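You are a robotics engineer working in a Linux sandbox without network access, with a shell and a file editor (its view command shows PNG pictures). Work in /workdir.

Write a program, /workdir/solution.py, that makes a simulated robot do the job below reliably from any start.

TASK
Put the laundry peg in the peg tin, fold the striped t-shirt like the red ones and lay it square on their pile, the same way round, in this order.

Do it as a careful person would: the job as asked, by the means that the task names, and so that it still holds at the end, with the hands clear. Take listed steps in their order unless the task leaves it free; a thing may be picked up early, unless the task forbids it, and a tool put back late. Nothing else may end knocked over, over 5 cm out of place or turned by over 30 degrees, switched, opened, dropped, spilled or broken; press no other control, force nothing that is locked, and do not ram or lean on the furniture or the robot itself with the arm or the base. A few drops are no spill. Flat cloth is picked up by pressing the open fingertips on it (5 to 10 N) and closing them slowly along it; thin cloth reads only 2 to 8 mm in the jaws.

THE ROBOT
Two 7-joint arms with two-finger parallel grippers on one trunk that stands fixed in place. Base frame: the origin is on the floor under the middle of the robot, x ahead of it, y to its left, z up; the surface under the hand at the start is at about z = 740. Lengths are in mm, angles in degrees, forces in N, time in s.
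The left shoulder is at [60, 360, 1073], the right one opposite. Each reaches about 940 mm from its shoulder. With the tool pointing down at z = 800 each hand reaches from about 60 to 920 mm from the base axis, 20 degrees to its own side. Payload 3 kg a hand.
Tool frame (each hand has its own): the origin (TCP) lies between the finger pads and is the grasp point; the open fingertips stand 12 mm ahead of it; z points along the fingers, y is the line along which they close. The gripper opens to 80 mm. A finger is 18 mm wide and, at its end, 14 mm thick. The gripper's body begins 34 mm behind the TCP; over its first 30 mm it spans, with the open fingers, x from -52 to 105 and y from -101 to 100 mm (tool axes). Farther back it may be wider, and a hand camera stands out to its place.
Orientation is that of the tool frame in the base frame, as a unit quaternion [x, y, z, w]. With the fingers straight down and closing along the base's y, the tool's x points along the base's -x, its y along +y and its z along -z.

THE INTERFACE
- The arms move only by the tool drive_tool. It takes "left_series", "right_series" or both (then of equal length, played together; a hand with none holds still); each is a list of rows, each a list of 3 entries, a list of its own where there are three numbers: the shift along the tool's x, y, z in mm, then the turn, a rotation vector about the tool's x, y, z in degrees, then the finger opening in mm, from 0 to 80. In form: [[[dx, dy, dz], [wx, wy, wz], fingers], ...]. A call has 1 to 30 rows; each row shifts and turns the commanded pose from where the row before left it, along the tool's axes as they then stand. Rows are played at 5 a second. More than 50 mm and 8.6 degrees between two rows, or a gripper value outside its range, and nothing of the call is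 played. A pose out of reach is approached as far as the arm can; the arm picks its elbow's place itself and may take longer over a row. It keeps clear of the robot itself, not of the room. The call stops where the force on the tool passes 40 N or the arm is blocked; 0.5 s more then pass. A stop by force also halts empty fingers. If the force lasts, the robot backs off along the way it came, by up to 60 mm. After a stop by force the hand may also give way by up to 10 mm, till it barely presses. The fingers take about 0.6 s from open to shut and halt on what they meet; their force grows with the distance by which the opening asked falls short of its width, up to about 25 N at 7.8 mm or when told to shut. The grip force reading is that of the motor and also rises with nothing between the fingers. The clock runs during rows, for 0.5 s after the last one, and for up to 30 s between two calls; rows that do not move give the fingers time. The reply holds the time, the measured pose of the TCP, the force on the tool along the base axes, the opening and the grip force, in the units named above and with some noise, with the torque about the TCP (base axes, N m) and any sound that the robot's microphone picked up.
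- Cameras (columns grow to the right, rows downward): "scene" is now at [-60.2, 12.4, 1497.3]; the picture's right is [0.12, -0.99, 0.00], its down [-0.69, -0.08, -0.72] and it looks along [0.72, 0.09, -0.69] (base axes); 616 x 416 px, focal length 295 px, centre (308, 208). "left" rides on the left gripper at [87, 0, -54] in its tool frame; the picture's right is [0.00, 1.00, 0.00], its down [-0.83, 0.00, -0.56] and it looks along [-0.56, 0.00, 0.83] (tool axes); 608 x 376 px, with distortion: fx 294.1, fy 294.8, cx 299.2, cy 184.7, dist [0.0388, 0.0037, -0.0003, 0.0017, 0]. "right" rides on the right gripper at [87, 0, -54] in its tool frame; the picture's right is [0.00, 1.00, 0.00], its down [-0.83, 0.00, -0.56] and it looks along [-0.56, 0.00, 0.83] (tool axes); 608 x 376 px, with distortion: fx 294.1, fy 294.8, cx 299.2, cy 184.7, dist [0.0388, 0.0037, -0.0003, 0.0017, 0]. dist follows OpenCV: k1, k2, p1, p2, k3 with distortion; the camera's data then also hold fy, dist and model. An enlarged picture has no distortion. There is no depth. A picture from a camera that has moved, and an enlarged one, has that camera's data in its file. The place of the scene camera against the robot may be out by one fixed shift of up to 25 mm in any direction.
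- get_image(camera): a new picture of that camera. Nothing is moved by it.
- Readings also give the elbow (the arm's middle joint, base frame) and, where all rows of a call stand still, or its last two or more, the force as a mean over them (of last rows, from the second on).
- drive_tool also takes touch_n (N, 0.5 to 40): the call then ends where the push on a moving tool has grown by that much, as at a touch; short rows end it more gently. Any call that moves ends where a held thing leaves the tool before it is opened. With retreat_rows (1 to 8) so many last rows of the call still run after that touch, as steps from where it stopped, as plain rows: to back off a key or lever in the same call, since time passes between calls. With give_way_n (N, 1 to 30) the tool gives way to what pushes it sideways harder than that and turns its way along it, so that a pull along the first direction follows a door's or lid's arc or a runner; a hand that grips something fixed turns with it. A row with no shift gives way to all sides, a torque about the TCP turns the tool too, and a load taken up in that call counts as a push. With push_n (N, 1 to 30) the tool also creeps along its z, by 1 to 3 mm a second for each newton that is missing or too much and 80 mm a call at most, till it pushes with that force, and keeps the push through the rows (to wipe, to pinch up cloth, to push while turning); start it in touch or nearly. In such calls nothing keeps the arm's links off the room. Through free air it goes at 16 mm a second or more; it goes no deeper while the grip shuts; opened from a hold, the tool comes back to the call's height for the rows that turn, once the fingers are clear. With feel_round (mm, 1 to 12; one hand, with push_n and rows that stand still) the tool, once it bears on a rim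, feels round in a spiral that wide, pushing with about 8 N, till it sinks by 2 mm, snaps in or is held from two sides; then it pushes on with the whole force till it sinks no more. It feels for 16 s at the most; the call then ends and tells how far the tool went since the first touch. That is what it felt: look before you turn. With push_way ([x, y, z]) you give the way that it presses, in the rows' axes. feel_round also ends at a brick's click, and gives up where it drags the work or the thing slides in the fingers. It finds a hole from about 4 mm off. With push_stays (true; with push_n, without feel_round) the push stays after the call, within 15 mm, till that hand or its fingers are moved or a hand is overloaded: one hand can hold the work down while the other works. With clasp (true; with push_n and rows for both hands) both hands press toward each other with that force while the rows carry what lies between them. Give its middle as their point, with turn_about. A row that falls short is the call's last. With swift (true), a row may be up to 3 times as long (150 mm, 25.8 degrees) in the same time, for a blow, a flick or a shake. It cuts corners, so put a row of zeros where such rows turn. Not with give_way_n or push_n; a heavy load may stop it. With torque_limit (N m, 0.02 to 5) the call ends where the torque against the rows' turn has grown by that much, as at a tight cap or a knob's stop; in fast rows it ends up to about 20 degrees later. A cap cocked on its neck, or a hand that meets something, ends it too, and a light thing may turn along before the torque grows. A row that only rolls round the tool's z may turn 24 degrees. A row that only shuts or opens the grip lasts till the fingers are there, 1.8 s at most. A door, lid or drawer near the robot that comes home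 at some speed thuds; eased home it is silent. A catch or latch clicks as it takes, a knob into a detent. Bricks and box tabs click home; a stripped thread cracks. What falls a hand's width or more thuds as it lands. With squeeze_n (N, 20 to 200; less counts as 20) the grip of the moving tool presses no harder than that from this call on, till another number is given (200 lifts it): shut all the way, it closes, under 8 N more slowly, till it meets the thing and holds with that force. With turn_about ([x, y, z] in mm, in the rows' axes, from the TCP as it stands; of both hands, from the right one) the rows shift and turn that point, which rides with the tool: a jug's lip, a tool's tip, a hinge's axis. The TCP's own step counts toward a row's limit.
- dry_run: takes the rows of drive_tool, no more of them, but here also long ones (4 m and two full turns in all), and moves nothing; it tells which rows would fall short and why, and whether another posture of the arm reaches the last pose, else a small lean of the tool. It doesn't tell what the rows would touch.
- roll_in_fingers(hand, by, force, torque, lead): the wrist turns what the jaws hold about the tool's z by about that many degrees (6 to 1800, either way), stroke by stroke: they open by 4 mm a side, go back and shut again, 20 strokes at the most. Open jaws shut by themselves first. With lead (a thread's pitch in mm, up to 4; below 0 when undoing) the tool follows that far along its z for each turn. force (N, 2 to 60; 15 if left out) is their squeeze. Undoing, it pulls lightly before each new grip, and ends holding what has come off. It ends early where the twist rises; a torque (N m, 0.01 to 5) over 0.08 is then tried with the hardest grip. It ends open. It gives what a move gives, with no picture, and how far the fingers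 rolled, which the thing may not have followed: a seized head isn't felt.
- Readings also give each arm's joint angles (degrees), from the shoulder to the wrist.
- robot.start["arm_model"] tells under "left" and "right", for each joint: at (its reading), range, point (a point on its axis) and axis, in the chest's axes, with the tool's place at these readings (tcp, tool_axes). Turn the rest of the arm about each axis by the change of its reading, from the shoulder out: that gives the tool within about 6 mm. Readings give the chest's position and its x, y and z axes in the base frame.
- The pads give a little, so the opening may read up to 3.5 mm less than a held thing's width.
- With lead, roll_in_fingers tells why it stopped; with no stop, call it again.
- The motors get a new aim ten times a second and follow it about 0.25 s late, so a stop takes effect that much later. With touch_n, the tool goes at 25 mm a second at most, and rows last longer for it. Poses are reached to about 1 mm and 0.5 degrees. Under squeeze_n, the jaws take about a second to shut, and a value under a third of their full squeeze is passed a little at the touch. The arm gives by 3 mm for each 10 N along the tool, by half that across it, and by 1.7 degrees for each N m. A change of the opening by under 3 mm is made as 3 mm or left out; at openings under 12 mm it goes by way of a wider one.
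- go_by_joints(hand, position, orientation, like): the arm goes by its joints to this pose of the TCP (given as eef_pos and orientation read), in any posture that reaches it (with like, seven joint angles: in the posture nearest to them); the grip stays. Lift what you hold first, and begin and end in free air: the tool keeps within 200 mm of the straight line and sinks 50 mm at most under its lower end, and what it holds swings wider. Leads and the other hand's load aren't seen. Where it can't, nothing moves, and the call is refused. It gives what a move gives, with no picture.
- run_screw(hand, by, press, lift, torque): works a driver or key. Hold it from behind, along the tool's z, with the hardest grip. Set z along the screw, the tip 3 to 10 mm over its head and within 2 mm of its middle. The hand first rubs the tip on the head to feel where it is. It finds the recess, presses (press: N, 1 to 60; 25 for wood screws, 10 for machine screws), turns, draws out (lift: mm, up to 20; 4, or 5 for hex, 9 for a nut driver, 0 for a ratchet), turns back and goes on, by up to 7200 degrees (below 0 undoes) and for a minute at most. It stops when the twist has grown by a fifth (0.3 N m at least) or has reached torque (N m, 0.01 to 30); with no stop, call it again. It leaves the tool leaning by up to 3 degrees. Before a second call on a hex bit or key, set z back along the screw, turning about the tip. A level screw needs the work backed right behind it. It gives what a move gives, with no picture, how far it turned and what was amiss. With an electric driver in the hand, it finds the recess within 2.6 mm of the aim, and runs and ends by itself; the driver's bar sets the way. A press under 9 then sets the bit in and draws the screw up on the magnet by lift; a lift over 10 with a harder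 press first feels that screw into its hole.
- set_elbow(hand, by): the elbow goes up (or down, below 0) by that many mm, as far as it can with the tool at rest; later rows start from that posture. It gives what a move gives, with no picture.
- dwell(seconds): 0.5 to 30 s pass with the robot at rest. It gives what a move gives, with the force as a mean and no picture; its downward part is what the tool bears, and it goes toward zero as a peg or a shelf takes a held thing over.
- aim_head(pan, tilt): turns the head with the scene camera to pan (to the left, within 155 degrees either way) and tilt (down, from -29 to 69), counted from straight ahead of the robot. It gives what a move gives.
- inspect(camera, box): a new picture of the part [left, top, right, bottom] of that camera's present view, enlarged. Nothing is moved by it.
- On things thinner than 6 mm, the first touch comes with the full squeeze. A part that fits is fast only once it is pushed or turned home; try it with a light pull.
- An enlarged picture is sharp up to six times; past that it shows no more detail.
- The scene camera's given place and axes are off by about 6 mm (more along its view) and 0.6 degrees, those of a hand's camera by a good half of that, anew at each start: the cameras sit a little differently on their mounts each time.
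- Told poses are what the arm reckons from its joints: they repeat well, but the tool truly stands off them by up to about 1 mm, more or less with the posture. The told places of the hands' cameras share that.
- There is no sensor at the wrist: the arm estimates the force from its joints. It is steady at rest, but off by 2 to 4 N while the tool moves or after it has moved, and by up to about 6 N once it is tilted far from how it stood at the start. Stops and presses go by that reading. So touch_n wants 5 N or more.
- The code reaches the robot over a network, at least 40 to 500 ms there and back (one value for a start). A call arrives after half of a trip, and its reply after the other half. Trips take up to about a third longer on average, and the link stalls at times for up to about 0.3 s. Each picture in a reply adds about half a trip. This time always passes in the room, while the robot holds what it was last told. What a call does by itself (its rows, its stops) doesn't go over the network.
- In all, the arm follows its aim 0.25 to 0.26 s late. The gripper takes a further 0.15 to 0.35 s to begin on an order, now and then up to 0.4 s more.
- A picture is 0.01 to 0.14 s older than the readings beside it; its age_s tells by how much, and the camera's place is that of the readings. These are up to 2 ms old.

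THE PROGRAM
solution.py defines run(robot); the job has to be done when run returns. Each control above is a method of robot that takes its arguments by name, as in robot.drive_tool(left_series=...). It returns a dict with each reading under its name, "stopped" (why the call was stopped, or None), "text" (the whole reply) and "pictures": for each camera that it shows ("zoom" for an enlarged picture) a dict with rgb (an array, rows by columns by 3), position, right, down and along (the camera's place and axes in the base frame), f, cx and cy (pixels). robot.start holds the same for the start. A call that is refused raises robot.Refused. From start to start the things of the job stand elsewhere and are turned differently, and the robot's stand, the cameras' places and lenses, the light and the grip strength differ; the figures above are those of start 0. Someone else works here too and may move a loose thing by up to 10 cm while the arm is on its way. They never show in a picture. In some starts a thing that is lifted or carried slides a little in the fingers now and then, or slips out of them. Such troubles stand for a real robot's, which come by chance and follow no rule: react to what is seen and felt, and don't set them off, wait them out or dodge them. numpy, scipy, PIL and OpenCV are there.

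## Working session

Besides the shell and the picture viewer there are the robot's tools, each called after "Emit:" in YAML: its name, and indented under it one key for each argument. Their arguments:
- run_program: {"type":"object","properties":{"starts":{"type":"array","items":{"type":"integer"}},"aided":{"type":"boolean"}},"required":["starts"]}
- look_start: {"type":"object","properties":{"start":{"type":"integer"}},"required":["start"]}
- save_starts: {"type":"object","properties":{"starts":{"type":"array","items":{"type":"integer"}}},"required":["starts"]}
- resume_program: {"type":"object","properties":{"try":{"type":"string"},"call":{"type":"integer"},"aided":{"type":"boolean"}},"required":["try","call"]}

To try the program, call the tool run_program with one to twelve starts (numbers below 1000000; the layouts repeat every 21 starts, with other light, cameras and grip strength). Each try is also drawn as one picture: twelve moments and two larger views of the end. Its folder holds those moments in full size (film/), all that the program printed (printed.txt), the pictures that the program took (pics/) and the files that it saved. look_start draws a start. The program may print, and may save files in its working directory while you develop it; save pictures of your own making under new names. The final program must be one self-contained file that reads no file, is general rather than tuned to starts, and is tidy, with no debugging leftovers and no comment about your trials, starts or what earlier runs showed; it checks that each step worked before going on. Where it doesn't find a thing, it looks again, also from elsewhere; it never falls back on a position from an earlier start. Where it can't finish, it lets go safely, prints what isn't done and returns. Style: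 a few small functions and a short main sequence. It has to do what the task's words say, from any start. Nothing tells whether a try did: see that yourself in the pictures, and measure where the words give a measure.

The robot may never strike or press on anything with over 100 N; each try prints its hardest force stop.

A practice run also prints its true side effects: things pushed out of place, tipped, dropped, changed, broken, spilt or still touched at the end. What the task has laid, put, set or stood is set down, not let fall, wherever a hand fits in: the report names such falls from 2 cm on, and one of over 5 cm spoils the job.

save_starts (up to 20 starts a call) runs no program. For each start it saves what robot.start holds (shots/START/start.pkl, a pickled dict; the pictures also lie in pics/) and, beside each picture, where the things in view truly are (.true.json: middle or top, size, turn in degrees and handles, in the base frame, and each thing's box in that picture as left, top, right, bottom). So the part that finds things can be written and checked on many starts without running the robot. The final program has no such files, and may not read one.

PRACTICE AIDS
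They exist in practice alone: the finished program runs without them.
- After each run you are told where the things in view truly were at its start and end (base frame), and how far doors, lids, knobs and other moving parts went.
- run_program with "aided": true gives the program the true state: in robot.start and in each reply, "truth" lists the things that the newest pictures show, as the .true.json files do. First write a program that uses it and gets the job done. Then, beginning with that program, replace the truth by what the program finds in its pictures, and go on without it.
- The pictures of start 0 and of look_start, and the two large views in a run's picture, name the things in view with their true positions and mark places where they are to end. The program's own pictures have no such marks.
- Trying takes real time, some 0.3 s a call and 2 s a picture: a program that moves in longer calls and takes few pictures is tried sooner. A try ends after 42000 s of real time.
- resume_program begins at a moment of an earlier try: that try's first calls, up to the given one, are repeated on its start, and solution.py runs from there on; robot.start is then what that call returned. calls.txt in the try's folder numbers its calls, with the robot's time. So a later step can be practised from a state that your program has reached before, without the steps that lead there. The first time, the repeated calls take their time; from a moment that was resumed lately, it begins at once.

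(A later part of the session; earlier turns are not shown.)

Emit:
run_program:
  starts: [0,1,2,3,4,5,6,7,8,9,10,11]
  aided: true

```text
start 0: the program ran to its end; ended at 11 s after 6 calls; force stops 0; side effects: none; picture: runs/029_start0/film.png
truly, at the start (base frame, mm): laundry peg middle [622.0, -131.0, 748.0], turned -34.0 degrees; tin top [740.0, 400.0, 744.0], turned 0.0 degrees; striped t-shirt middle [801.0, 102.0, 762.0], its own corners (two of the hem, then the upper outer ends) [[752.0, 74.0, 743.0], [804.0, 108.0, 742.0], [839.0, 43.0, 741.0], [747.0, 212.0, 742.0]], the middle of its top edge [843.0, 141.0, 742.0], 22% lying open; folded red t-shirt middle [763.0, -341.0, 771.0], turned -64.0 degrees; folded red t-shirt middle [760.0, -341.0, 750.0], turned -67.0 degrees; peg tin middle [740.0, 400.0, 757.0], turned 0.0 degrees
truly, at the end (base frame, mm): laundry peg middle [622.0, -131.0, 748.0], turned -34.0 degrees; tin top [740.0, 400.0, 744.0], turned 0.0 degrees; striped t-shirt middle [801.0, 102.0, 762.0], its own corners (two of the hem, then the upper outer ends) [[752.0, 74.0, 743.0], [804.0, 108.0, 742.0], [839.0, 43.0, 741.0], [747.0, 212.0, 742.0]], the middle of its top edge [843.0, 141.0, 742.0], 22% lying open; folded red t-shirt middle [763.0, -341.0, 771.0], turned -64.0 degrees; folded red t-shirt middle [760.0, -341.0, 750.0], turned -67.0 degrees; peg tin middle [740.0, 400.0, 757.0], turned 0.0 degrees
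sim time 10.4

start 1: the program ran to its end; ended at 10 s after 6 calls; force stops 0; side effects: none; picture: runs/029_start1/film.png
truly, at the start (base frame, mm): laundry peg middle [690.0, -282.0, 748.0], turned -3.0 degrees; tin top [740.0, 250.0, 744.0], turned 0.0 degrees; striped t-shirt middle [721.0, -50.0, 762.0], its own corners (two of the hem, then the upper outer ends) [[670.0, -72.0, 743.0], [725.0, -44.0, 742.0], [752.0, -112.0, 741.0], [679.0, 66.0, 742.0]], the middle of its top edge [767.0, -15.0, 742.0], 22% lying open; peg tin middle [740.0, 250.0, 757.0], turned 0.0 degrees; folded red t-shirt middle [835.0, -435.0, 771.0], turned -78.0 degrees; folded red t-shirt middle [834.0, -426.0, 750.0], turned -80.0 degrees
truly, at the end (base frame, mm): laundry peg middle [690.0, -282.0, 748.0], turned -3.0 degrees; tin top [740.0, 250.0, 744.0], turned 0.0 degrees; striped t-shirt middle [721.0, -50.0, 762.0], its own corners (two of the hem, then the upper outer ends) [[670.0, -72.0, 743.0], [725.0, -44.0, 742.0], [752.0, -112.0, 741.0], [679.0, 66.0, 742.0]], the middle of its top edge [767.0, -15.0, 742.0], 22% lying open; peg tin middle [740.0, 250.0, 757.0], turned 0.0 degrees; folded red t-shirt middle [835.0, -435.0, 771.0], turned -78.0 degrees; folded red t-shirt middle [834.0, -426.0, 750.0], turned -80.0 degrees
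sim time 9.9

start 2: the program ran to its end; ended at 11 s after 6 calls; force stops 0; side effects: none; picture: runs/029_start2/film.png
truly, at the start (base frame, mm): laundry peg middle [671.0, -228.0, 748.0], turned -78.0 degrees; tin top [740.0, 250.0, 744.0], turned 0.0 degrees; striped t-shirt middle [708.0, -57.0, 762.0], its own corners (two of the hem, then the upper outer ends) [[653.0, -63.0, 743.0], [714.0, -53.0, 742.0], [720.0, -126.0, 741.0], [703.0, 66.0, 742.0]], the middle of its top edge [763.0, -39.0, 742.0], 22% lying open; peg tin middle [740.0, 250.0, 757.0], turned 0.0 degrees; folded red t-shirt middle [773.0, -421.0, 771.0], turned -74.0 degrees; folded red t-shirt middle [771.0, -413.0, 750.0], turned -77.0 degrees
truly, at the end (base frame, mm): laundry peg middle [671.0, -228.0, 748.0], turned -78.0 degrees; tin top [740.0, 250.0, 744.0], turned 0.0 degrees; striped t-shirt middle [708.0, -57.0, 762.0], its own corners (two of the hem, then the upper outer ends) [[653.0, -63.0, 743.0], [714.0, -53.0, 742.0], [720.0, -126.0, 741.0], [703.0, 66.0, 742.0]], the middle of its top edge [763.0, -39.0, 742.0], 22% lying open; peg tin middle [740.0, 250.0, 757.0], turned 0.0 degrees; folded red t-shirt middle [773.0, -421.0, 771.0], turned -74.0 degrees; folded red t-shirt middle [771.0, -413.0, 750.0], turned -77.0 degrees
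sim time 10.7

start 3: the program ran to its end; ended at 10 s after 6 calls; force stops 0; side effects: none; picture: runs/029_start3/film.png
truly, at the start (base frame, mm): laundry peg middle [604.0, -82.0, 748.0], turned 130.0 degrees; tin top [740.0, 350.0, 744.0], turned 0.0 degrees; striped t-shirt middle [737.0, 79.0, 762.0], its own corners (two of the hem, then the upper outer ends) [[695.0, 44.0, 743.0], [740.0, 86.0, 742.0], [785.0, 28.0, 741.0], [665.0, 179.0, 742.0]], the middle of its top edge [773.0, 125.0, 742.0], 22% lying open; peg tin middle [740.0, 350.0, 757.0], turned 0.0 degrees
truly, at the end (base frame, mm): laundry peg middle [604.0, -82.0, 748.0], turned 130.0 degrees; tin top [740.0, 350.0, 744.0], turned 0.0 degrees; striped t-shirt middle [737.0, 79.0, 762.0], its own corners (two of the hem, then the upper outer ends) [[695.0, 44.0, 743.0], [740.0, 86.0, 742.0], [785.0, 28.0, 741.0], [665.0, 179.0, 742.0]], the middle of its top edge [773.0, 125.0, 742.0], 22% lying open; peg tin middle [740.0, 350.0, 757.0], turned 0.0 degrees; folded red t-shirt middle [869.0, -389.0, 771.0], turned -118.0 degrees; folded red t-shirt middle [868.0, -380.0, 750.0], turned -121.0 degrees
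sim time 10.1

start 4: the program ran to its end; ended at 9 s after 6 calls; force stops 0; side effects: none; picture: runs/029_start4/film.png
truly, at the start (base frame, mm): laundry peg middle [663.0, -196.0, 748.0], turned -82.0 degrees; tin top [740.0, 350.0, 744.0], turned 0.0 degrees; striped t-shirt middle [689.0, 44.0, 762.0], its own corners (two of the hem, then the upper outer ends) [[636.0, 29.0, 743.0], [694.0, 49.0, 742.0], [711.0, -22.0, 741.0], [664.0, 165.0, 742.0]], the middle of its top edge [740.0, 72.0, 742.0], 22% lying open; folded red t-shirt middle [688.0, -373.0, 771.0], turned -90.0 degrees; folded red t-shirt middle [686.0, -371.0, 750.0], turned -92.0 degrees; peg tin middle [740.0, 350.0, 757.0], turned 0.0 degrees
truly, at the end (base frame, mm): laundry peg middle [663.0, -196.0, 748.0], turned -82.0 degrees; tin top [740.0, 350.0, 744.0], turned 0.0 degrees; striped t-shirt middle [689.0, 44.0, 762.0], its own corners (two of the hem, then the upper outer ends) [[636.0, 29.0, 743.0], [694.0, 49.0, 742.0], [711.0, -22.0, 741.0], [664.0, 165.0, 742.0]], the middle of its top edge [740.0, 72.0, 742.0], 22% lying open; folded red t-shirt middle [688.0, -373.0, 771.0], turned -90.0 degrees; folded red t-shirt middle [686.0, -371.0, 750.0], turned -92.0 degrees; peg tin middle [740.0, 350.0, 757.0], turned 0.0 degrees
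sim time 9.3

start 5: the program ran to its end; ended at 10 s after 6 calls; force stops 0; side effects: none; picture: runs/029_start5/film.png
truly, at the start (base frame, mm): laundry peg middle [833.0, -294.0, 748.0], turned 168.0 degrees; tin top [790.0, 200.0, 744.0], turned 0.0 degrees; striped t-shirt middle [782.0, -70.0, 762.0], its own corners (two of the hem, then the upper outer ends) [[728.0, -84.0, 743.0], [787.0, -65.0, 742.0], [804.0, -136.0, 741.0], [758.0, 51.0, 742.0]], the middle of its top edge [833.0, -43.0, 742.0], 22% lying open; peg tin middle [790.0, 200.0, 757.0], turned 0.0 degrees; folded red t-shirt middle [788.0, -536.0, 771.0], turned -81.0 degrees; folded red t-shirt middle [788.0, -527.0, 750.0], turned -83.0 degrees
truly, at the end (base frame, mm): laundry peg middle [833.0, -294.0, 748.0], turned 168.0 degrees; tin top [790.0, 200.0, 744.0], turned 0.0 degrees; striped t-shirt middle [782.0, -70.0, 762.0], its own corners (two of the hem, then the upper outer ends) [[728.0, -84.0, 743.0], [787.0, -65.0, 742.0], [804.0, -136.0, 741.0], [758.0, 51.0, 742.0]], the middle of its top edge [833.0, -43.0, 742.0], 22% lying open; peg tin middle [790.0, 200.0, 757.0], turned 0.0 degrees; folded red t-shirt middle [788.0, -527.0, 750.0], turned -83.0 degrees; folded red t-shirt middle [788.0, -536.0, 771.0], turned -81.0 degrees
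sim time 9.5

start 6: the program ran to its end; ended at 12 s after 6 calls; force stops 0; side effects: none; picture: runs/029_start6/film.png
truly, at the start (base frame, mm): laundry peg middle [717.0, -52.0, 748.0], turned 0.0 degrees; tin top [790.0, 400.0, 744.0], turned 0.0 degrees; striped t-shirt middle [731.0, 33.0, 763.0], its own corners (two of the hem, then the upper outer ends) [[673.0, 31.0, 742.0], [737.0, 36.0, 742.0], [735.0, -38.0, 751.0], [736.0, 156.0, 741.0]], the middle of its top edge [787.0, 46.0, 742.0], 22% lying open; peg tin middle [790.0, 400.0, 757.0], turned 0.0 degrees; folded red t-shirt middle [754.0, -358.0, 771.0], turned -104.0 degrees; folded red t-shirt middle [752.0, -356.0, 750.0], turned -107.0 degrees
truly, at the end (base frame, mm): laundry peg middle [717.0, -52.0, 748.0], turned 0.0 degrees; tin top [790.0, 400.0, 744.0], turned 0.0 degrees; striped t-shirt middle [731.0, 33.0, 763.0], its own corners (two of the hem, then the upper outer ends) [[673.0, 31.0, 742.0], [737.0, 36.0, 742.0], [735.0, -38.0, 751.0], [736.0, 156.0, 741.0]], the middle of its top edge [787.0, 46.0, 742.0], 22% lying open; folded red t-shirt middle [754.0, -358.0, 771.0], turned -104.0 degrees; folded red t-shirt middle [752.0, -356.0, 750.0], turned -107.0 degrees; peg tin middle [790.0, 400.0, 757.0], turned 0.0 degrees
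sim time 11.4

start 7: the program ran to its end; ended at 9 s after 6 calls; force stops 0; side effects: none; picture: runs/029_start7/film.png
truly, at the start (base frame, mm): laundry peg middle [664.0, -202.0, 748.0], turned -179.0 degrees; tin top [740.0, 350.0, 744.0], turned 0.0 degrees; striped t-shirt middle [735.0, 8.0, 762.0], its own corners (two of the hem, then the upper outer ends) [[693.0, -28.0, 743.0], [737.0, 15.0, 742.0], [784.0, -41.0, 741.0], [659.0, 106.0, 741.0]], the middle of its top edge [768.0, 55.0, 742.0], 22% lying open; peg tin middle [740.0, 350.0, 757.0], turned 0.0 degrees; folded red t-shirt middle [741.0, -358.0, 771.0], turned -84.0 degrees; folded red t-shirt middle [741.0, -352.0, 750.0], turned -87.0 degrees
truly, at the end (base frame, mm): laundry peg middle [664.0, -202.0, 748.0], turned -179.0 degrees; tin top [740.0, 350.0, 744.0], turned 0.0 degrees; striped t-shirt middle [735.0, 8.0, 762.0], its own corners (two of the hem, then the upper outer ends) [[693.0, -28.0, 743.0], [737.0, 15.0, 742.0], [784.0, -41.0, 741.0], [659.0, 106.0, 741.0]], the middle of its top edge [768.0, 55.0, 742.0], 22% lying open; folded red t-shirt middle [741.0, -358.0, 771.0], turned -84.0 degrees; folded red t-shirt middle [741.0, -352.0, 750.0], turned -87.0 degrees; peg tin middle [740.0, 350.0, 757.0], turned 0.0 degrees
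sim time 9.3

start 8: the program ran to its end; ended at 10 s after 6 calls; force stops 0; side effects: none; picture: runs/029_start8/film.png
truly, at the start (base frame, mm): laundry peg middle [830.0, -319.0, 748.0], turned -166.0 degrees; tin top [740.0, 150.0, 744.0], turned 0.0 degrees; striped t-shirt middle [753.0, -155.0, 762.0], its own corners (two of the hem, then the upper outer ends) [[704.0, -183.0, 743.0], [756.0, -149.0, 742.0], [790.0, -214.0, 741.0], [699.0, -44.0, 742.0]], the middle of its top edge [795.0, -117.0, 742.0], 22% lying open; peg tin middle [740.0, 150.0, 757.0], turned 0.0 degrees
truly, at the end (base frame, mm): laundry peg middle [830.0, -319.0, 748.0], turned -166.0 degrees; tin top [740.0, 150.0, 744.0], turned 0.0 degrees; striped t-shirt middle [753.0, -155.0, 762.0], its own corners (two of the hem, then the upper outer ends) [[704.0, -183.0, 743.0], [756.0, -149.0, 742.0], [790.0, -214.0, 741.0], [699.0, -44.0, 742.0]], the middle of its top edge [795.0, -117.0, 742.0], 22% lying open; peg tin middle [740.0, 150.0, 757.0], turned 0.0 degrees
sim time 9.9

start 9: the program ran to its end; ended at 10 s after 6 calls; force stops 0; side effects: none; picture: runs/029_start9/film.png
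truly, at the start (base frame, mm): laundry peg middle [794.0, -301.0, 748.0], turned -29.0 degrees; tin top [740.0, 250.0, 744.0], turned 0.0 degrees; striped t-shirt middle [702.0, -75.0, 762.0], its own corners (two of the hem, then the upper outer ends) [[653.0, -102.0, 743.0], [706.0, -69.0, 742.0], [739.0, -135.0, 741.0], [652.0, 37.0, 742.0]], the middle of its top edge [746.0, -38.0, 742.0], 22% lying open; peg tin middle [740.0, 250.0, 757.0], turned 0.0 degrees
truly, at the end (base frame, mm): laundry peg middle [794.0, -301.0, 748.0], turned -29.0 degrees; tin top [740.0, 250.0, 744.0], turned 0.0 degrees; striped t-shirt middle [702.0, -75.0, 762.0], its own corners (two of the hem, then the upper outer ends) [[653.0, -102.0, 743.0], [706.0, -69.0, 742.0], [739.0, -135.0, 741.0], [652.0, 37.0, 742.0]], the middle of its top edge [746.0, -38.0, 742.0], 22% lying open; peg tin middle [740.0, 250.0, 757.0], turned 0.0 degrees; folded red t-shirt middle [759.0, -486.0, 771.0], turned -69.0 degrees; folded red t-shirt middle [756.0, -482.0, 750.0], turned -72.0 degrees
sim time 9.8

start 10: the program ran to its end; ended at 9 s after 6 calls; force stops 0; side effects: none; picture: runs/029_start10/film.png
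truly, at the start (base frame, mm): laundry peg middle [578.0, -136.0, 748.0], turned 104.0 degrees; tin top [740.0, 300.0, 744.0], turned 0.0 degrees; striped t-shirt middle [762.0, -1.0, 762.0], its own corners (two of the hem, then the upper outer ends) [[725.0, -42.0, 743.0], [763.0, 6.0, 742.0], [817.0, -44.0, 741.0], [675.0, 87.0, 742.0]], the middle of its top edge [790.0, 50.0, 742.0], 22% lying open; peg tin middle [740.0, 300.0, 757.0], turned 0.0 degrees
truly, at the end (base frame, mm): laundry peg middle [578.0, -136.0, 748.0], turned 104.0 degrees; tin top [740.0, 300.0, 744.0], turned 0.0 degrees; striped t-shirt middle [762.0, -1.0, 762.0], its own corners (two of the hem, then the upper outer ends) [[725.0, -42.0, 743.0], [763.0, 6.0, 742.0], [817.0, -44.0, 741.0], [675.0, 87.0, 742.0]], the middle of its top edge [790.0, 50.0, 742.0], 22% lying open; peg tin middle [740.0, 300.0, 757.0], turned 0.0 degrees; folded red t-shirt middle [841.0, -394.0, 750.0], turned -95.0 degrees; folded red t-shirt middle [842.0, -395.0, 771.0], turned -92.0 degrees
sim time 8.6

start 11: the program ran to its end; ended at 10 s after 6 calls; force stops 0; side effects: none; picture: runs/029_start11/film.png
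truly, at the start (base frame, mm): laundry peg middle [726.0, -218.0, 748.0], turned 22.0 degrees; tin top [740.0, 350.0, 744.0], turned 0.0 degrees; striped t-shirt middle [686.0, 9.0, 762.0], its own corners (two of the hem, then the upper outer ends) [[643.0, -27.0, 743.0], [688.0, 16.0, 742.0], [734.0, -41.0, 741.0], [612.0, 108.0, 742.0]], the middle of its top edge [720.0, 56.0, 742.0], 22% lying open; peg tin middle [740.0, 350.0, 757.0], turned 0.0 degrees
truly, at the end (base frame, mm): laundry peg middle [726.0, -218.0, 748.0], turned 22.0 degrees; tin top [740.0, 350.0, 744.0], turned 0.0 degrees; striped t-shirt middle [686.0, 9.0, 762.0], its own corners (two of the hem, then the upper outer ends) [[643.0, -27.0, 743.0], [688.0, 16.0, 742.0], [734.0, -41.0, 741.0], [612.0, 108.0, 742.0]], the middle of its top edge [720.0, 56.0, 742.0], 22% lying open; peg tin middle [740.0, 350.0, 757.0], turned 0.0 degrees; folded red t-shirt middle [757.0, -389.0, 750.0], turned -112.0 degrees; folded red t-shirt middle [759.0, -395.0, 771.0], turned -109.0 degrees
sim time 9.5
```

```bash
cd /workdir && ls runs | tail -15 && grep VARIANT runs/029_start*/log.txt | head -80
```

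```text
028_start79
028_start82
028_start83
029_start0
029_start1
029_start10
029_start11
029_start2
029_start3
029_start4
029_start5
029_start6
029_start7
029_start8
029_start9
runs/029_start0/log.txt:VARIANT 624 -140 half 16 every row is in reach
runs/029_start0/log.txt:VARIANT 624 -140 carry 26 left : row 3, 14, 15, 16, 17, 18, 19, 20, 21, 22, 23, 24, 25, 26 (row 3: the arm would meet the other arm; short by 10.0 mm and 0.0 degrees)
runs/029_start1/log.txt:VARIANT 652 -140 half 17 every row is in reach
runs/029_start1/log.txt:VARIANT 652 -140 carry 26 left : row 16, 17, 18, 19, 20, 21, 22, 23, 24, 25, 26 (row 16: joint 7 at its end ; short by 25.0 mm and 4.0 degrees)
runs/029_start10/log.txt:VARIANT 624 -20 half 16 left : row 14, 15 (row 14: the arm would meet the other arm; short by 4.0 mm and 0.0 degrees) | right : row 12, 13, 14 (row 12: the arm would meet the other arm; short by 28.0 mm and 3.0 degrees)
runs/029_start10/log.txt:VARIANT 624 -20 carry 26 left : row 16 (row 16: joint 7 at its end ; short by 15.0 mm and 2.0 degrees)
runs/029_start11/log.txt:VARIANT 652 -20 half 16 right : row 11, 12, 13 (row 11: the arm would meet the other arm; short by 17.0 mm and 2.0 degrees)
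runs/029_start11/log.txt:VARIANT 652 -20 carry 26 left : row 16 (row 16: joint 7 at its end ; short by 9.0 mm and 2.0 degrees)
runs/029_start2/log.txt:VARIANT 624 -110 half 16 every row is in reach
runs/029_start2/log.txt:VARIANT 624 -110 carry 26 left : row 15, 16, 17, 18, 19, 20, 21, 22, 23, 24, 25, 26 (row 15: joint 7 at its end ; short by 14.0 mm and 2.0 degrees)
runs/029_start3/log.txt:VARIANT 652 -110 half 16 left : row 14, 15 (row 14: the arm would meet the other arm; short by 6.0 mm and 1.0 degrees)
runs/029_start3/log.txt:VARIANT 652 -110 carry 26 left : row 3, 15, 16, 17, 18, 19, 20, 21, 22, 23, 24, 25, 26 (row 3: the arm would meet the other arm; short by 34.0 mm and 0.0 degrees) | right : row 2 (row 2: the arm would meet the other arm; short by 14.0 mm and 0.0 degrees)
runs/029_start4/log.txt:VARIANT 624 -80 half 16 every row is in reach
runs/029_start4/log.txt:VARIANT 624 -80 carry 26 left : row 16, 22, 23, 24 (row 16: joint 7 at its end ; short by 27.0 mm and 4.0 degrees)
runs/029_start5/log.txt:VARIANT 652 -80 half 16 left : row 14 (row 14: the arm would meet the other arm; short by 18.0 mm and 0.0 degrees) | right : row 14 (row 14: the arm would meet the other arm; short by 19.0 mm and 4.0 degrees)
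runs/029_start5/log.txt:VARIANT 652 -80 carry 26 left : row 16, 17, 25 (row 16: joint 7 at its end ; short by 17.0 mm and 3.0 degrees)
runs/029_start6/log.txt:VARIANT 624 -60 half 16 left : row 14 (row 14: the arm would meet the other arm; short by 18.0 mm and 0.0 degrees)
runs/029_start6/log.txt:VARIANT 624 -60 carry 26 left : row 16 (row 16: joint 7 at its end ; short by 16.0 mm and 2.0 degrees)
runs/029_start7/log.txt:VARIANT 652 -60 half 16 left : row 14, 15 (row 14: the arm would meet the other arm; short by 10.0 mm and 0.0 degrees) | right : row 12, 13, 14 (row 12: the arm would meet the other arm; short by 16.0 mm and 2.0 degrees)
runs/029_start7/log.txt:VARIANT 652 -60 carry 26 left : row 16 (row 16: joint 7 at its end ; short by 18.0 mm and 3.0 degrees)
runs/029_start8/log.txt:VARIANT 624 -44 half 16 left : row 12, 14, 15, 16 (row 12: the arm would meet the other arm; short by 11.0 mm and 2.0 degrees) | right : row 14, 15 (row 14: the arm would meet the other arm; short by 23.0 mm and 5.0 degrees)
runs/029_start8/log.txt:VARIANT 624 -44 carry 26 left : row 16 (row 16: joint 7 at its end ; short by 10.0 mm and 2.0 degrees)
runs/029_start9/log.txt:VARIANT 652 -44 half 16 left : row 15, 16 (row 15: the arm would meet the other arm; short by 50.0 mm and 4.0 degrees) | right : row 12, 13, 14, 15 (row 12: the arm would meet the other arm; short by 45.0 mm and 5.0 degrees)
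runs/029_start9/log.txt:VARIANT 652 -44 carry 26 left : row 16 (row 16: joint 7 at its end ; short by 19.0 mm and 3.0 degrees)
```

```bash
cd /workdir && wc -l src/*.py && cat src/a_head.py src/b_see.py
```

```text
   56 src/a_head.py
  317 src/b_see.py
  207 src/c_move.py
  659 src/d_job.py
 1239 total
"""Put the peg in the tin, then fold the striped t-shirt and lay it on the pile of red ones.

Lengths are in mm and angles in degrees, in the robot's base frame. Places on the shirt are
given as (u, v): u across from its centre line, v from the hem toward the collar. The shirt is
folded lying across the table with its collar to the left, so u grows away from the robot.
"""
from collections import namedtuple

import cv2
import numpy as np
from scipy.spatial.transform import Rotation

TABLE = 740.0                      # height of the table top
TIPS = 12.0                        # the fingertips stand this far ahead of the TCP
SIDE = {'left': 1, 'right': -1}
OTHER = {'left': 'right', 'right': 'left'}
CAMERA = np.array([87.0, 0.0, -54.0])
HALF_OUTLINE = [(0, 0), (160, 0), (158, 252), (203, 246), (247, 325), (147, 385), (45, 424), (0, 412)]
OUTLINE = np.array(HALF_OUTLINE + [(-u, v) for u, v in HALF_OUTLINE[-2:0:-1]], float)
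LENGTH, YOKE = 424.0, 320.0        # the shirt is plain from the yoke to the collar
CORNERS = {'hem': np.array([160.0, 0.0]), 'sleeve': np.array([247.0, 325.0])}
POINTING = {'hem': np.array([0.707, -0.707]), 'sleeve': np.array([0.975, 0.222])}
FOLDED = (229.0, 189.0)            # length and width of a folded shirt
PILE_TOP = TABLE + 42
GRIPS = {'hem': np.array([137.0, 18.0]), 'sleeve': np.array([175.0, 348.0])}      # where one side is held
PARTS = {'left': 'sleeve', 'right': 'hem'}
CREASE = 90.0                      # the u at which the sides are folded in
APART = 150.0                      # how near to each other the hands can work
MISFIT = 0.43                      # a picture of the hanging shirt that is explained worse isn't trusted
PATIENCE = 1000.0                  # seconds after which nothing is begun anew


class Trouble(Exception):
    """A step did not work."""


class Slip(Trouble):
    """A hand that should hold something is empty."""


def unit(v):
    return np.asarray(v, float) / (np.linalg.norm(v) + 1e-9)


def heading(v):
    return np.degrees(np.arctan2(v[1], v[0]))


def way(angle):
    return np.array([np.cos(np.radians(angle)), np.sin(np.radians(angle))])


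def wrap(angle, period=360):
    return (angle + period / 2) % period - period / 2


# ---------------------------------------------------------------- seeing

def project(picture, points):
    d = np.asarray(points, float) - picture['position']
    depth = np.maximum(d @ picture['along'], 1.0)
    x, y = d @ picture['right'] / depth, d @ picture['down'] / depth
    if 'dist' in picture:
        k1, k2, p1, p2, _ = picture['dist']
        r2 = x * x + y * y
        gain = 1 + k1 * r2 + k2 * r2 * r2
        x, y = (x * gain + 2 * p1 * x * y + p2 * (r2 + 2 * x * x),
                y * gain + p1 * (r2 + 2 * y * y) + 2 * p2 * x * y)
    return picture['cx'] + picture['f'] * x, picture['cy'] + picture.get('fy', picture['f']) * y


def disc(size):
    return cv2.getStructuringElement(cv2.MORPH_ELLIPSE, (size, size))


def morph(mask, how, size):
    return cv2.morphologyEx(mask.astype(np.uint8), how, disc(size)) > 0


def blur(image, sigma):
    return cv2.GaussianBlur(image.astype(np.float32), (0, 0), sigma)


def distance_to(view, mask):
    return np.minimum(cv2.distanceTransform((~mask).astype(np.uint8), cv2.DIST_L2, 3), 9999) * view.res


class View:
    """A picture redrawn on a level plane (or on an upright one, with x as the height), and its colours."""

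    def __init__(self, picture, low, high, level, res=2.0, upright=False):
        self.low, self.res, self.level, self.eye = np.array(low, float), res, level, np.array(picture['position'])
        self.x, self.y = np.meshgrid(np.arange(low[0], high[0], res), np.arange(low[1], high[1], res), indexing='ij')
        plane = [self.x, self.y, np.full_like(self.x, level)]
        col, row = project(picture, np.stack(plane[::-1] if upright else plane, -1))
        rows, cols = picture['rgb'].shape[:2]
        self.seen = (col > 1) & (col < cols - 2) & (row > 1) & (row < rows - 2)
        if 'dist' in picture:
            self.seen &= (row < 258) | (np.abs(col - 300) < 70)       # the open fingers hide the rest
        self.rgb = cv2.remap(picture['rgb'], col.astype(np.float32), row.astype(np.float32), cv2.INTER_LINEAR)
        bright = np.log(blur(self.rgb, 1.2 / res) + 4)
        red, blue = bright[..., 0] - bright[..., 1], bright[..., 2] - bright[..., 1]
        wood = self.seen & (blue < -0.3) & (red < 0.33)
        if wood.sum() < 200:
            raise Trouble('the table is not in view')
        red, blue = red - np.median(red[wood]), blue - np.median(blue[wood])
        self.light = bright[..., 1]
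        self.table = self.seen & (blue < 0.12) & (np.abs(red) < 0.12)
        self.red = self.seen & (blue > 0.2) & (red > 0.3)
        self.top = self.seen & self.hull(morph(self.table | self.red, cv2.MORPH_OPEN, self.size(24)))
        x, y = self.points(self.top | morph(self.table, cv2.MORPH_OPEN, self.size(14))).T
        near = upright | ((self.x < x.max() + 60) & (self.y > y.min() - 60) & (self.y < y.max() + 60))
        self.cloth = self.seen & near & (blue > 0.29) & (red < -0.045) & (red > -0.42)
        self.blue = self.top & (blue > 0.5) & (red < -0.42)
        self.beige = self.top & (blue > 0.14) & (blue < 0.42) & (red > -0.07) & (red < 0.13)

    def hull(self, mask):
        corners = [cv2.findNonZero(blob.astype(np.uint8)) for blob in self.blobs(mask, 6000)]
        if not corners:
            raise Trouble('the table is not in view')
        return cv2.fillConvexPoly(np.zeros(mask.shape, np.uint8), cv2.convexHull(np.vstack(corners)), 1) > 0

    def points(self, mask):
        return np.stack([self.x[mask], self.y[mask]], -1)

    def pixels(self, points):
        return (np.asarray(points) - self.low) / self.res

    def at(self, image, points):
        index = np.clip(np.rint(self.pixels(points)).astype(int), 0, np.array(image.shape[:2]) - 1)
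        return image[index[..., 0], index[..., 1]]

    def footprint(self, mask, below):
        """What is left of a thick thing's mask without its sides, which reach this far below the view's level."""
        gain = (self.eye[2] - self.level) / (self.eye[2] - self.level + below)
        return mask & self.at(mask, self.eye[:2] + gain * (np.stack([self.x, self.y], -1) - self.eye[:2]))

    def size(self, mm):
        return int(mm / self.res) // 2 * 2 + 1

    def blobs(self, mask, least):
        """The mask's connected parts of at least this area, the largest first, with their holes filled."""
        contours, _ = cv2.findContours(mask.astype(np.uint8), cv2.RETR_EXTERNAL, cv2.CHAIN_APPROX_SIMPLE)
        contours = sorted(contours, key=cv2.contourArea, reverse=True)
        return [cv2.drawContours(np.zeros(mask.shape, np.uint8), [c], -1, 1, -1) > 0
                for c in contours if cv2.contourArea(c) * self.res ** 2 >= least]

    def shirt(self, allowed=True):
        mask = self.cloth & allowed & ~morph(self.blue, cv2.MORPH_DILATE, self.size(8))
        mask = morph(morph(mask, cv2.MORPH_CLOSE, self.size(6)), cv2.MORPH_OPEN, self.size(10))
        stripes = np.abs(self.stripes(mask)) > 0.5
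        found = [b for b in self.blobs(mask, 1500) if (b & stripes).sum() > 0.15 * b.sum()]
        if not found:
            raise Trouble('the striped t-shirt is not in view')
        return found[0]

    def stripes(self, mask):
        """Per pixel a complex number: 0 on plain cloth, else of size 1 at twice the heading across the stripes."""
        inner = morph(mask, cv2.MORPH_ERODE, self.size(10))
        along_x, along_y = np.gradient(blur(self.light, 2 / self.res), self.res)
        twice = inner * (along_x + 1j * along_y) ** 2
        sigma = 9 / self.res
        mean = (blur(twice.real, sigma) + 1j * blur(twice.imag, sigma)) / (blur(inner, sigma) + 0.05)
        return mask * mean / np.maximum(np.abs(mean), 0.0008)


Box = namedtuple('Box', 'centre length width angle')


def box_round(points):
    """The smallest rectangle round the points; angle is the heading of its long side."""
    centre, (a, b), angle = cv2.minAreaRect(points.astype(np.float32))
    return Box(np.array(centre), max(a, b), min(a, b), wrap(angle if a >= b else angle + 90, 180))


def larger_things(view):
    return morph(view.cloth & ~view.beige, cv2.MORPH_OPEN, view.size(14)) | view.red | view.blue


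def find_peg(view):
    mask = view.beige & ~morph(larger_things(view), cv2.MORPH_DILATE, view.size(8))
    mask = morph(morph(mask, cv2.MORPH_CLOSE, view.size(7)), cv2.MORPH_OPEN, view.size(7))
    for blob in view.blobs(mask, 400):
        box = box_round(view.points(blob))
        rim = morph(blob, cv2.MORPH_DILATE, view.size(24)) & ~morph(blob, cv2.MORPH_DILATE, view.size(10))
        if 55 < box.length < 115 and box.width < 42 and view.table[rim & view.top].mean() > 0.5:
            return box
    return None


def find_box(view, mask, length, width):
    """The patch of this colour that has about this size."""
    for blob in view.blobs(morph(mask, cv2.MORPH_CLOSE, view.size(8)), 0.5 * length * width):
        box = box_round(view.points(blob))
        if box.length < length + 90 and box.width < width + 90:
            return box
    return None


def find_edge(view):
    """How far ahead the table begins."""
    return float(np.percentile([view.x[column.argmax(), 0] for column in view.top.T if column.any()], 30))


class Lie:
    """How the flat shirt lies: where its hem's middle is and which way its collar points."""

    def __init__(self, origin, angle):
        self.origin, self.angle = np.array(origin, float), angle
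        self.axes = np.array([way(angle - 90), way(angle)])

    def place(self, own):
        return self.origin + np.asarray(own, float) @ self.axes

    def own(self, points):
        return (np.asarray(points) - self.origin) @ self.axes.T


def along_outline(corners, step=6.0):
    """Points along a chain of corners, and the unit normals there."""
    points, normals = [], []
    for a, b in zip(corners, corners[1:]):
        a, b = np.array(a, float), np.array(b, float)
        for share in np.arange(step / 2, np.linalg.norm(b - a), step):
            points.append(a + share * unit(b - a))
            normals.append(unit([b[1] - a[1], a[0] - b[0]]))
    return np.array(points), np.array(normals)


def rim_of(view, mask):
    """The mask's outline, where it is really seen against something else."""
    hidden = morph(~view.top, cv2.MORPH_DILATE, 5)
    return mask & ~morph(mask, cv2.MORPH_ERODE, 3) & ~hidden


def corner_lie(points, lie, part):
    """How the shirt lies, judging by its far hem corner or sleeve tip alone; lie is a rough guess."""
    out = POINTING[part] @ lie.axes
    tip = points[np.argmax(points @ out)]
    inner = points[np.linalg.norm(points - tip, axis=1) < 70].mean(0)
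    angle = lie.angle + np.clip(wrap(heading(tip - inner) - heading(out)), -25, 25)
    return Lie(tip + 3 * out - Lie((0, 0), angle).place(CORNERS[part]), angle)


def flatness(view, mask, lies):
    """How much of the far half's outline is where it should be, going by its two corners."""
    own = np.array(list(CORNERS.values()))
    seen = np.array([lies[part].place(corner) for part, corner in zip(CORNERS, own)])
    angle = 90 + heading(seen[1] - seen[0]) - heading(own[1] - own[0])
    lie = Lie(seen.mean(0) - Lie((0, 0), angle).place(own.mean(0)), wrap(angle))
    outline = lie.place(along_outline(HALF_OUTLINE[:-1])[0])
    return np.mean(view.at(distance_to(view, rim_of(view, mask)), outline) < 14)


def side_edge(own, rows, side):
    """How far these (u, v) reach to one side, in each row."""
    return np.array([(side * own[np.abs(own[:, 1] - row) < 5, 0]).max(initial=0) for row in rows])


def near_crease(points, guess):
    """How the shirt lies, judging by its folded near side, and by how much that crease is crooked."""
    rows = np.arange(40, 390, 20)
    edge = side_edge(guess.own(points), rows, -1)
    line = np.polyfit(rows, edge, 1)
    hem, collar = (guess.place([CREASE + 3 - np.polyval(line, row), row]) for row in (0, LENGTH))
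    lie = Lie(hem, heading(collar - hem))
    u, v = lie.own(points).T
    start = np.percentile(v[u < 20], 0.7)
    return Lie(lie.place([0, start]), lie.angle), np.abs(np.polyval(line, rows) - edge).max()


def outline_of(points, angle):
    """The rectangle round the partly folded shirt, whose length runs about this way."""
    lie = Lie((0, 0), angle + wrap(box_round(points).angle - angle, 90))
    low, high = np.percentile(lie.own(points), [0.3, 99.7], axis=0)
    return Box(lie.place((low + high) / 2), *(high - low)[::-1], lie.angle)


def bulge(points, box):
    """The most by which a part of the folded shirt sticks out of one of its sides."""
    own, rows = Lie(box.centre, box.angle).own(points), np.arange(15 - box.length / 2, box.length / 2 - 25, 8)
    return max(edge.max() - np.median(edge) for edge in (side_edge(own, rows, side) for side in (1, -1)))


def collar_heading(view, box):
    """Which end of the pile has the collar: its seam is dark and its neck is cut in."""
    u, v = Lie(box.centre, box.angle).own(np.stack([view.x, view.y], -1)).transpose(2, 0, 1)
    dark = np.maximum(0, blur(view.light, 7) - blur(view.light, 1))
    signs = [dark[(np.abs(u) < 40) & (np.abs(end * v - 58) < 24)].mean()
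             + 0.02 * np.mean(~view.red[(np.abs(u) < 30) & (np.abs(end * v - box.length / 2 + 8) < 5)]) for end in (1, -1)]
    return wrap(box.angle + 180 * (signs[1] > signs[0]))


def overhang(packet, pile):
    """The most by which a corner of the folded shirt's outline is off the pile's edges."""
    signs = np.array([(1, 1), (1, -1), (-1, 1), (-1, -1)]) / 2
    corners = Lie(packet.centre, packet.angle).place(signs * [packet.width, packet.length])
    return np.abs(Lie(pile.centre, pile.angle).own(corners) - signs * FOLDED[::-1]).max()


def shows_heart(view, mask):
    return any(blob.sum() * view.res ** 2 < 2500 for blob in view.blobs(view.red & mask, 100))


def farthest_tip(points, direction, inset=40, near=None):
    """A place to pinch just inside the part that reaches farthest in this direction, near a given place if any."""
    reach = points @ unit(direction)
    if near is not None:
        gaps = points - near
        reach -= 0.008 * (gaps @ way(heading(direction) + 90)) ** 2 + 999 * (np.linalg.norm(gaps, axis=1) > 110)
    return points[np.linalg.norm(points - points[np.argmax(reach)], axis=1) < inset].mean(0)


def pattern_at(own):
    """What the shirt has at these (u, v): 0 nothing, 1 stripes, 2 plain cloth."""
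    pattern = cv2.fillPoly(np.zeros((400, 400), np.uint8), [np.rint(OUTLINE[:, ::-1] / 5 + 200).astype(np.int32)], 1)
    index = np.clip(np.rint(own / 5 + 200).astype(int), 0, 399)
    return pattern[index[..., 0], index[..., 1]] * (1 + (own[..., 1] > YOKE))


class Hang:
    """The shirt as it hangs taut between the hands, doubled over the line from one grip to the other.

    Places on it are (s, d): s from the left hand toward the right one, d down from that line.
    """

    def __init__(self, view, left, span):
        mask, self.span = view.shirt(), span
        self.grid = np.stack(np.meshgrid(np.arange(10, span, 14.0), np.arange(40, 450, 14.0)), -1).reshape(-1, 2)
        pixels = left[[2, 1]] - self.grid[:, ::-1]
        self.stripes = view.at(view.stripes(mask), pixels)
        self.filled = view.at(mask, pixels)
        self.seen = self.filled & (view.at(view.top, pixels) | (np.abs(self.stripes) > 0.6))      # the wall is plain too
        self.front = shows_heart(view, mask)
        rim, normals = along_outline(np.vstack([OUTLINE, OUTLINE[:1]]), 25)
        spots = np.vstack([rim - 12 * normals, (rim - 55 * normals)[::2]])
        pairs = np.array([(a, b) for a in spots[spots[:, 0] > 0] for b in spots])
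        nudges = (np.indices((3, 3, 3, 3)).reshape(4, -1).T - 1).reshape(-1, 2, 2)
        for step in (12, 6, 0):
            pairs = pairs[np.abs(np.linalg.norm(pairs[:, 0] - pairs[:, 1], axis=1) - min(0.93 * span, 490)) < 35]
            misfits = self.misfits(pairs)
            pairs = (pairs[np.argsort(misfits)[:5], None] + step * nudges).reshape(-1, 2, 2)
        self.misfit, self.ends = misfits.min(), pairs[0]
        self.grips = dict(zip(SIDE, self.ends))
        self.depth = self.grid[self.seen, 1].max()

    def own(self, ends, places, side):
        """The (u, v) that hang at these places, on one side of the line."""
        start, run = ends[..., 0, None, :], ends[..., 1, None, :] - ends[..., 0, None, :]
        across = side * run[..., ::-1] * [1, -1] * self.span / (run ** 2).sum(-1, keepdims=True)
        return start + places[:, :1] / self.span * run + places[:, 1:] * across

    def misfits(self, pairs):
        """For each pair of grips, the share of the picture that it doesn't explain."""
        kinds, costs = [], []
        for side in (1, -1):
            kinds.append(pattern_at(self.own(pairs, self.grid, side)))
            run = (pairs[:, 1] - pairs[:, 0]) @ [-side, 1j]
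            expected = (kinds[-1] == 1) * (run / np.abs(run))[:, None] ** 2
            costs.append(np.where(self.filled, 0.5 * np.abs(self.stripes - expected), 0.7))
        totals = [np.where(kinds[a] > 0, costs[a], np.where(kinds[b] > 0, costs[b], self.seen)).sum(1)
                  for a, b in ((0, 1), (1, 0))]
        return np.minimum(*totals) / max(self.seen.sum(), 1)

    def place(self, own):
        run = self.ends[1] - self.ends[0]
        across, along = Lie(self.ends[0], heading(run)).own(own)
        stretch = self.span / np.linalg.norm(run)
        return np.array([along * stretch, abs(across) / stretch])

    def layers(self, places):
        return sum((pattern_at(self.own(self.ends, places, side)) > 0).astype(int) for side in (1, -1))
```

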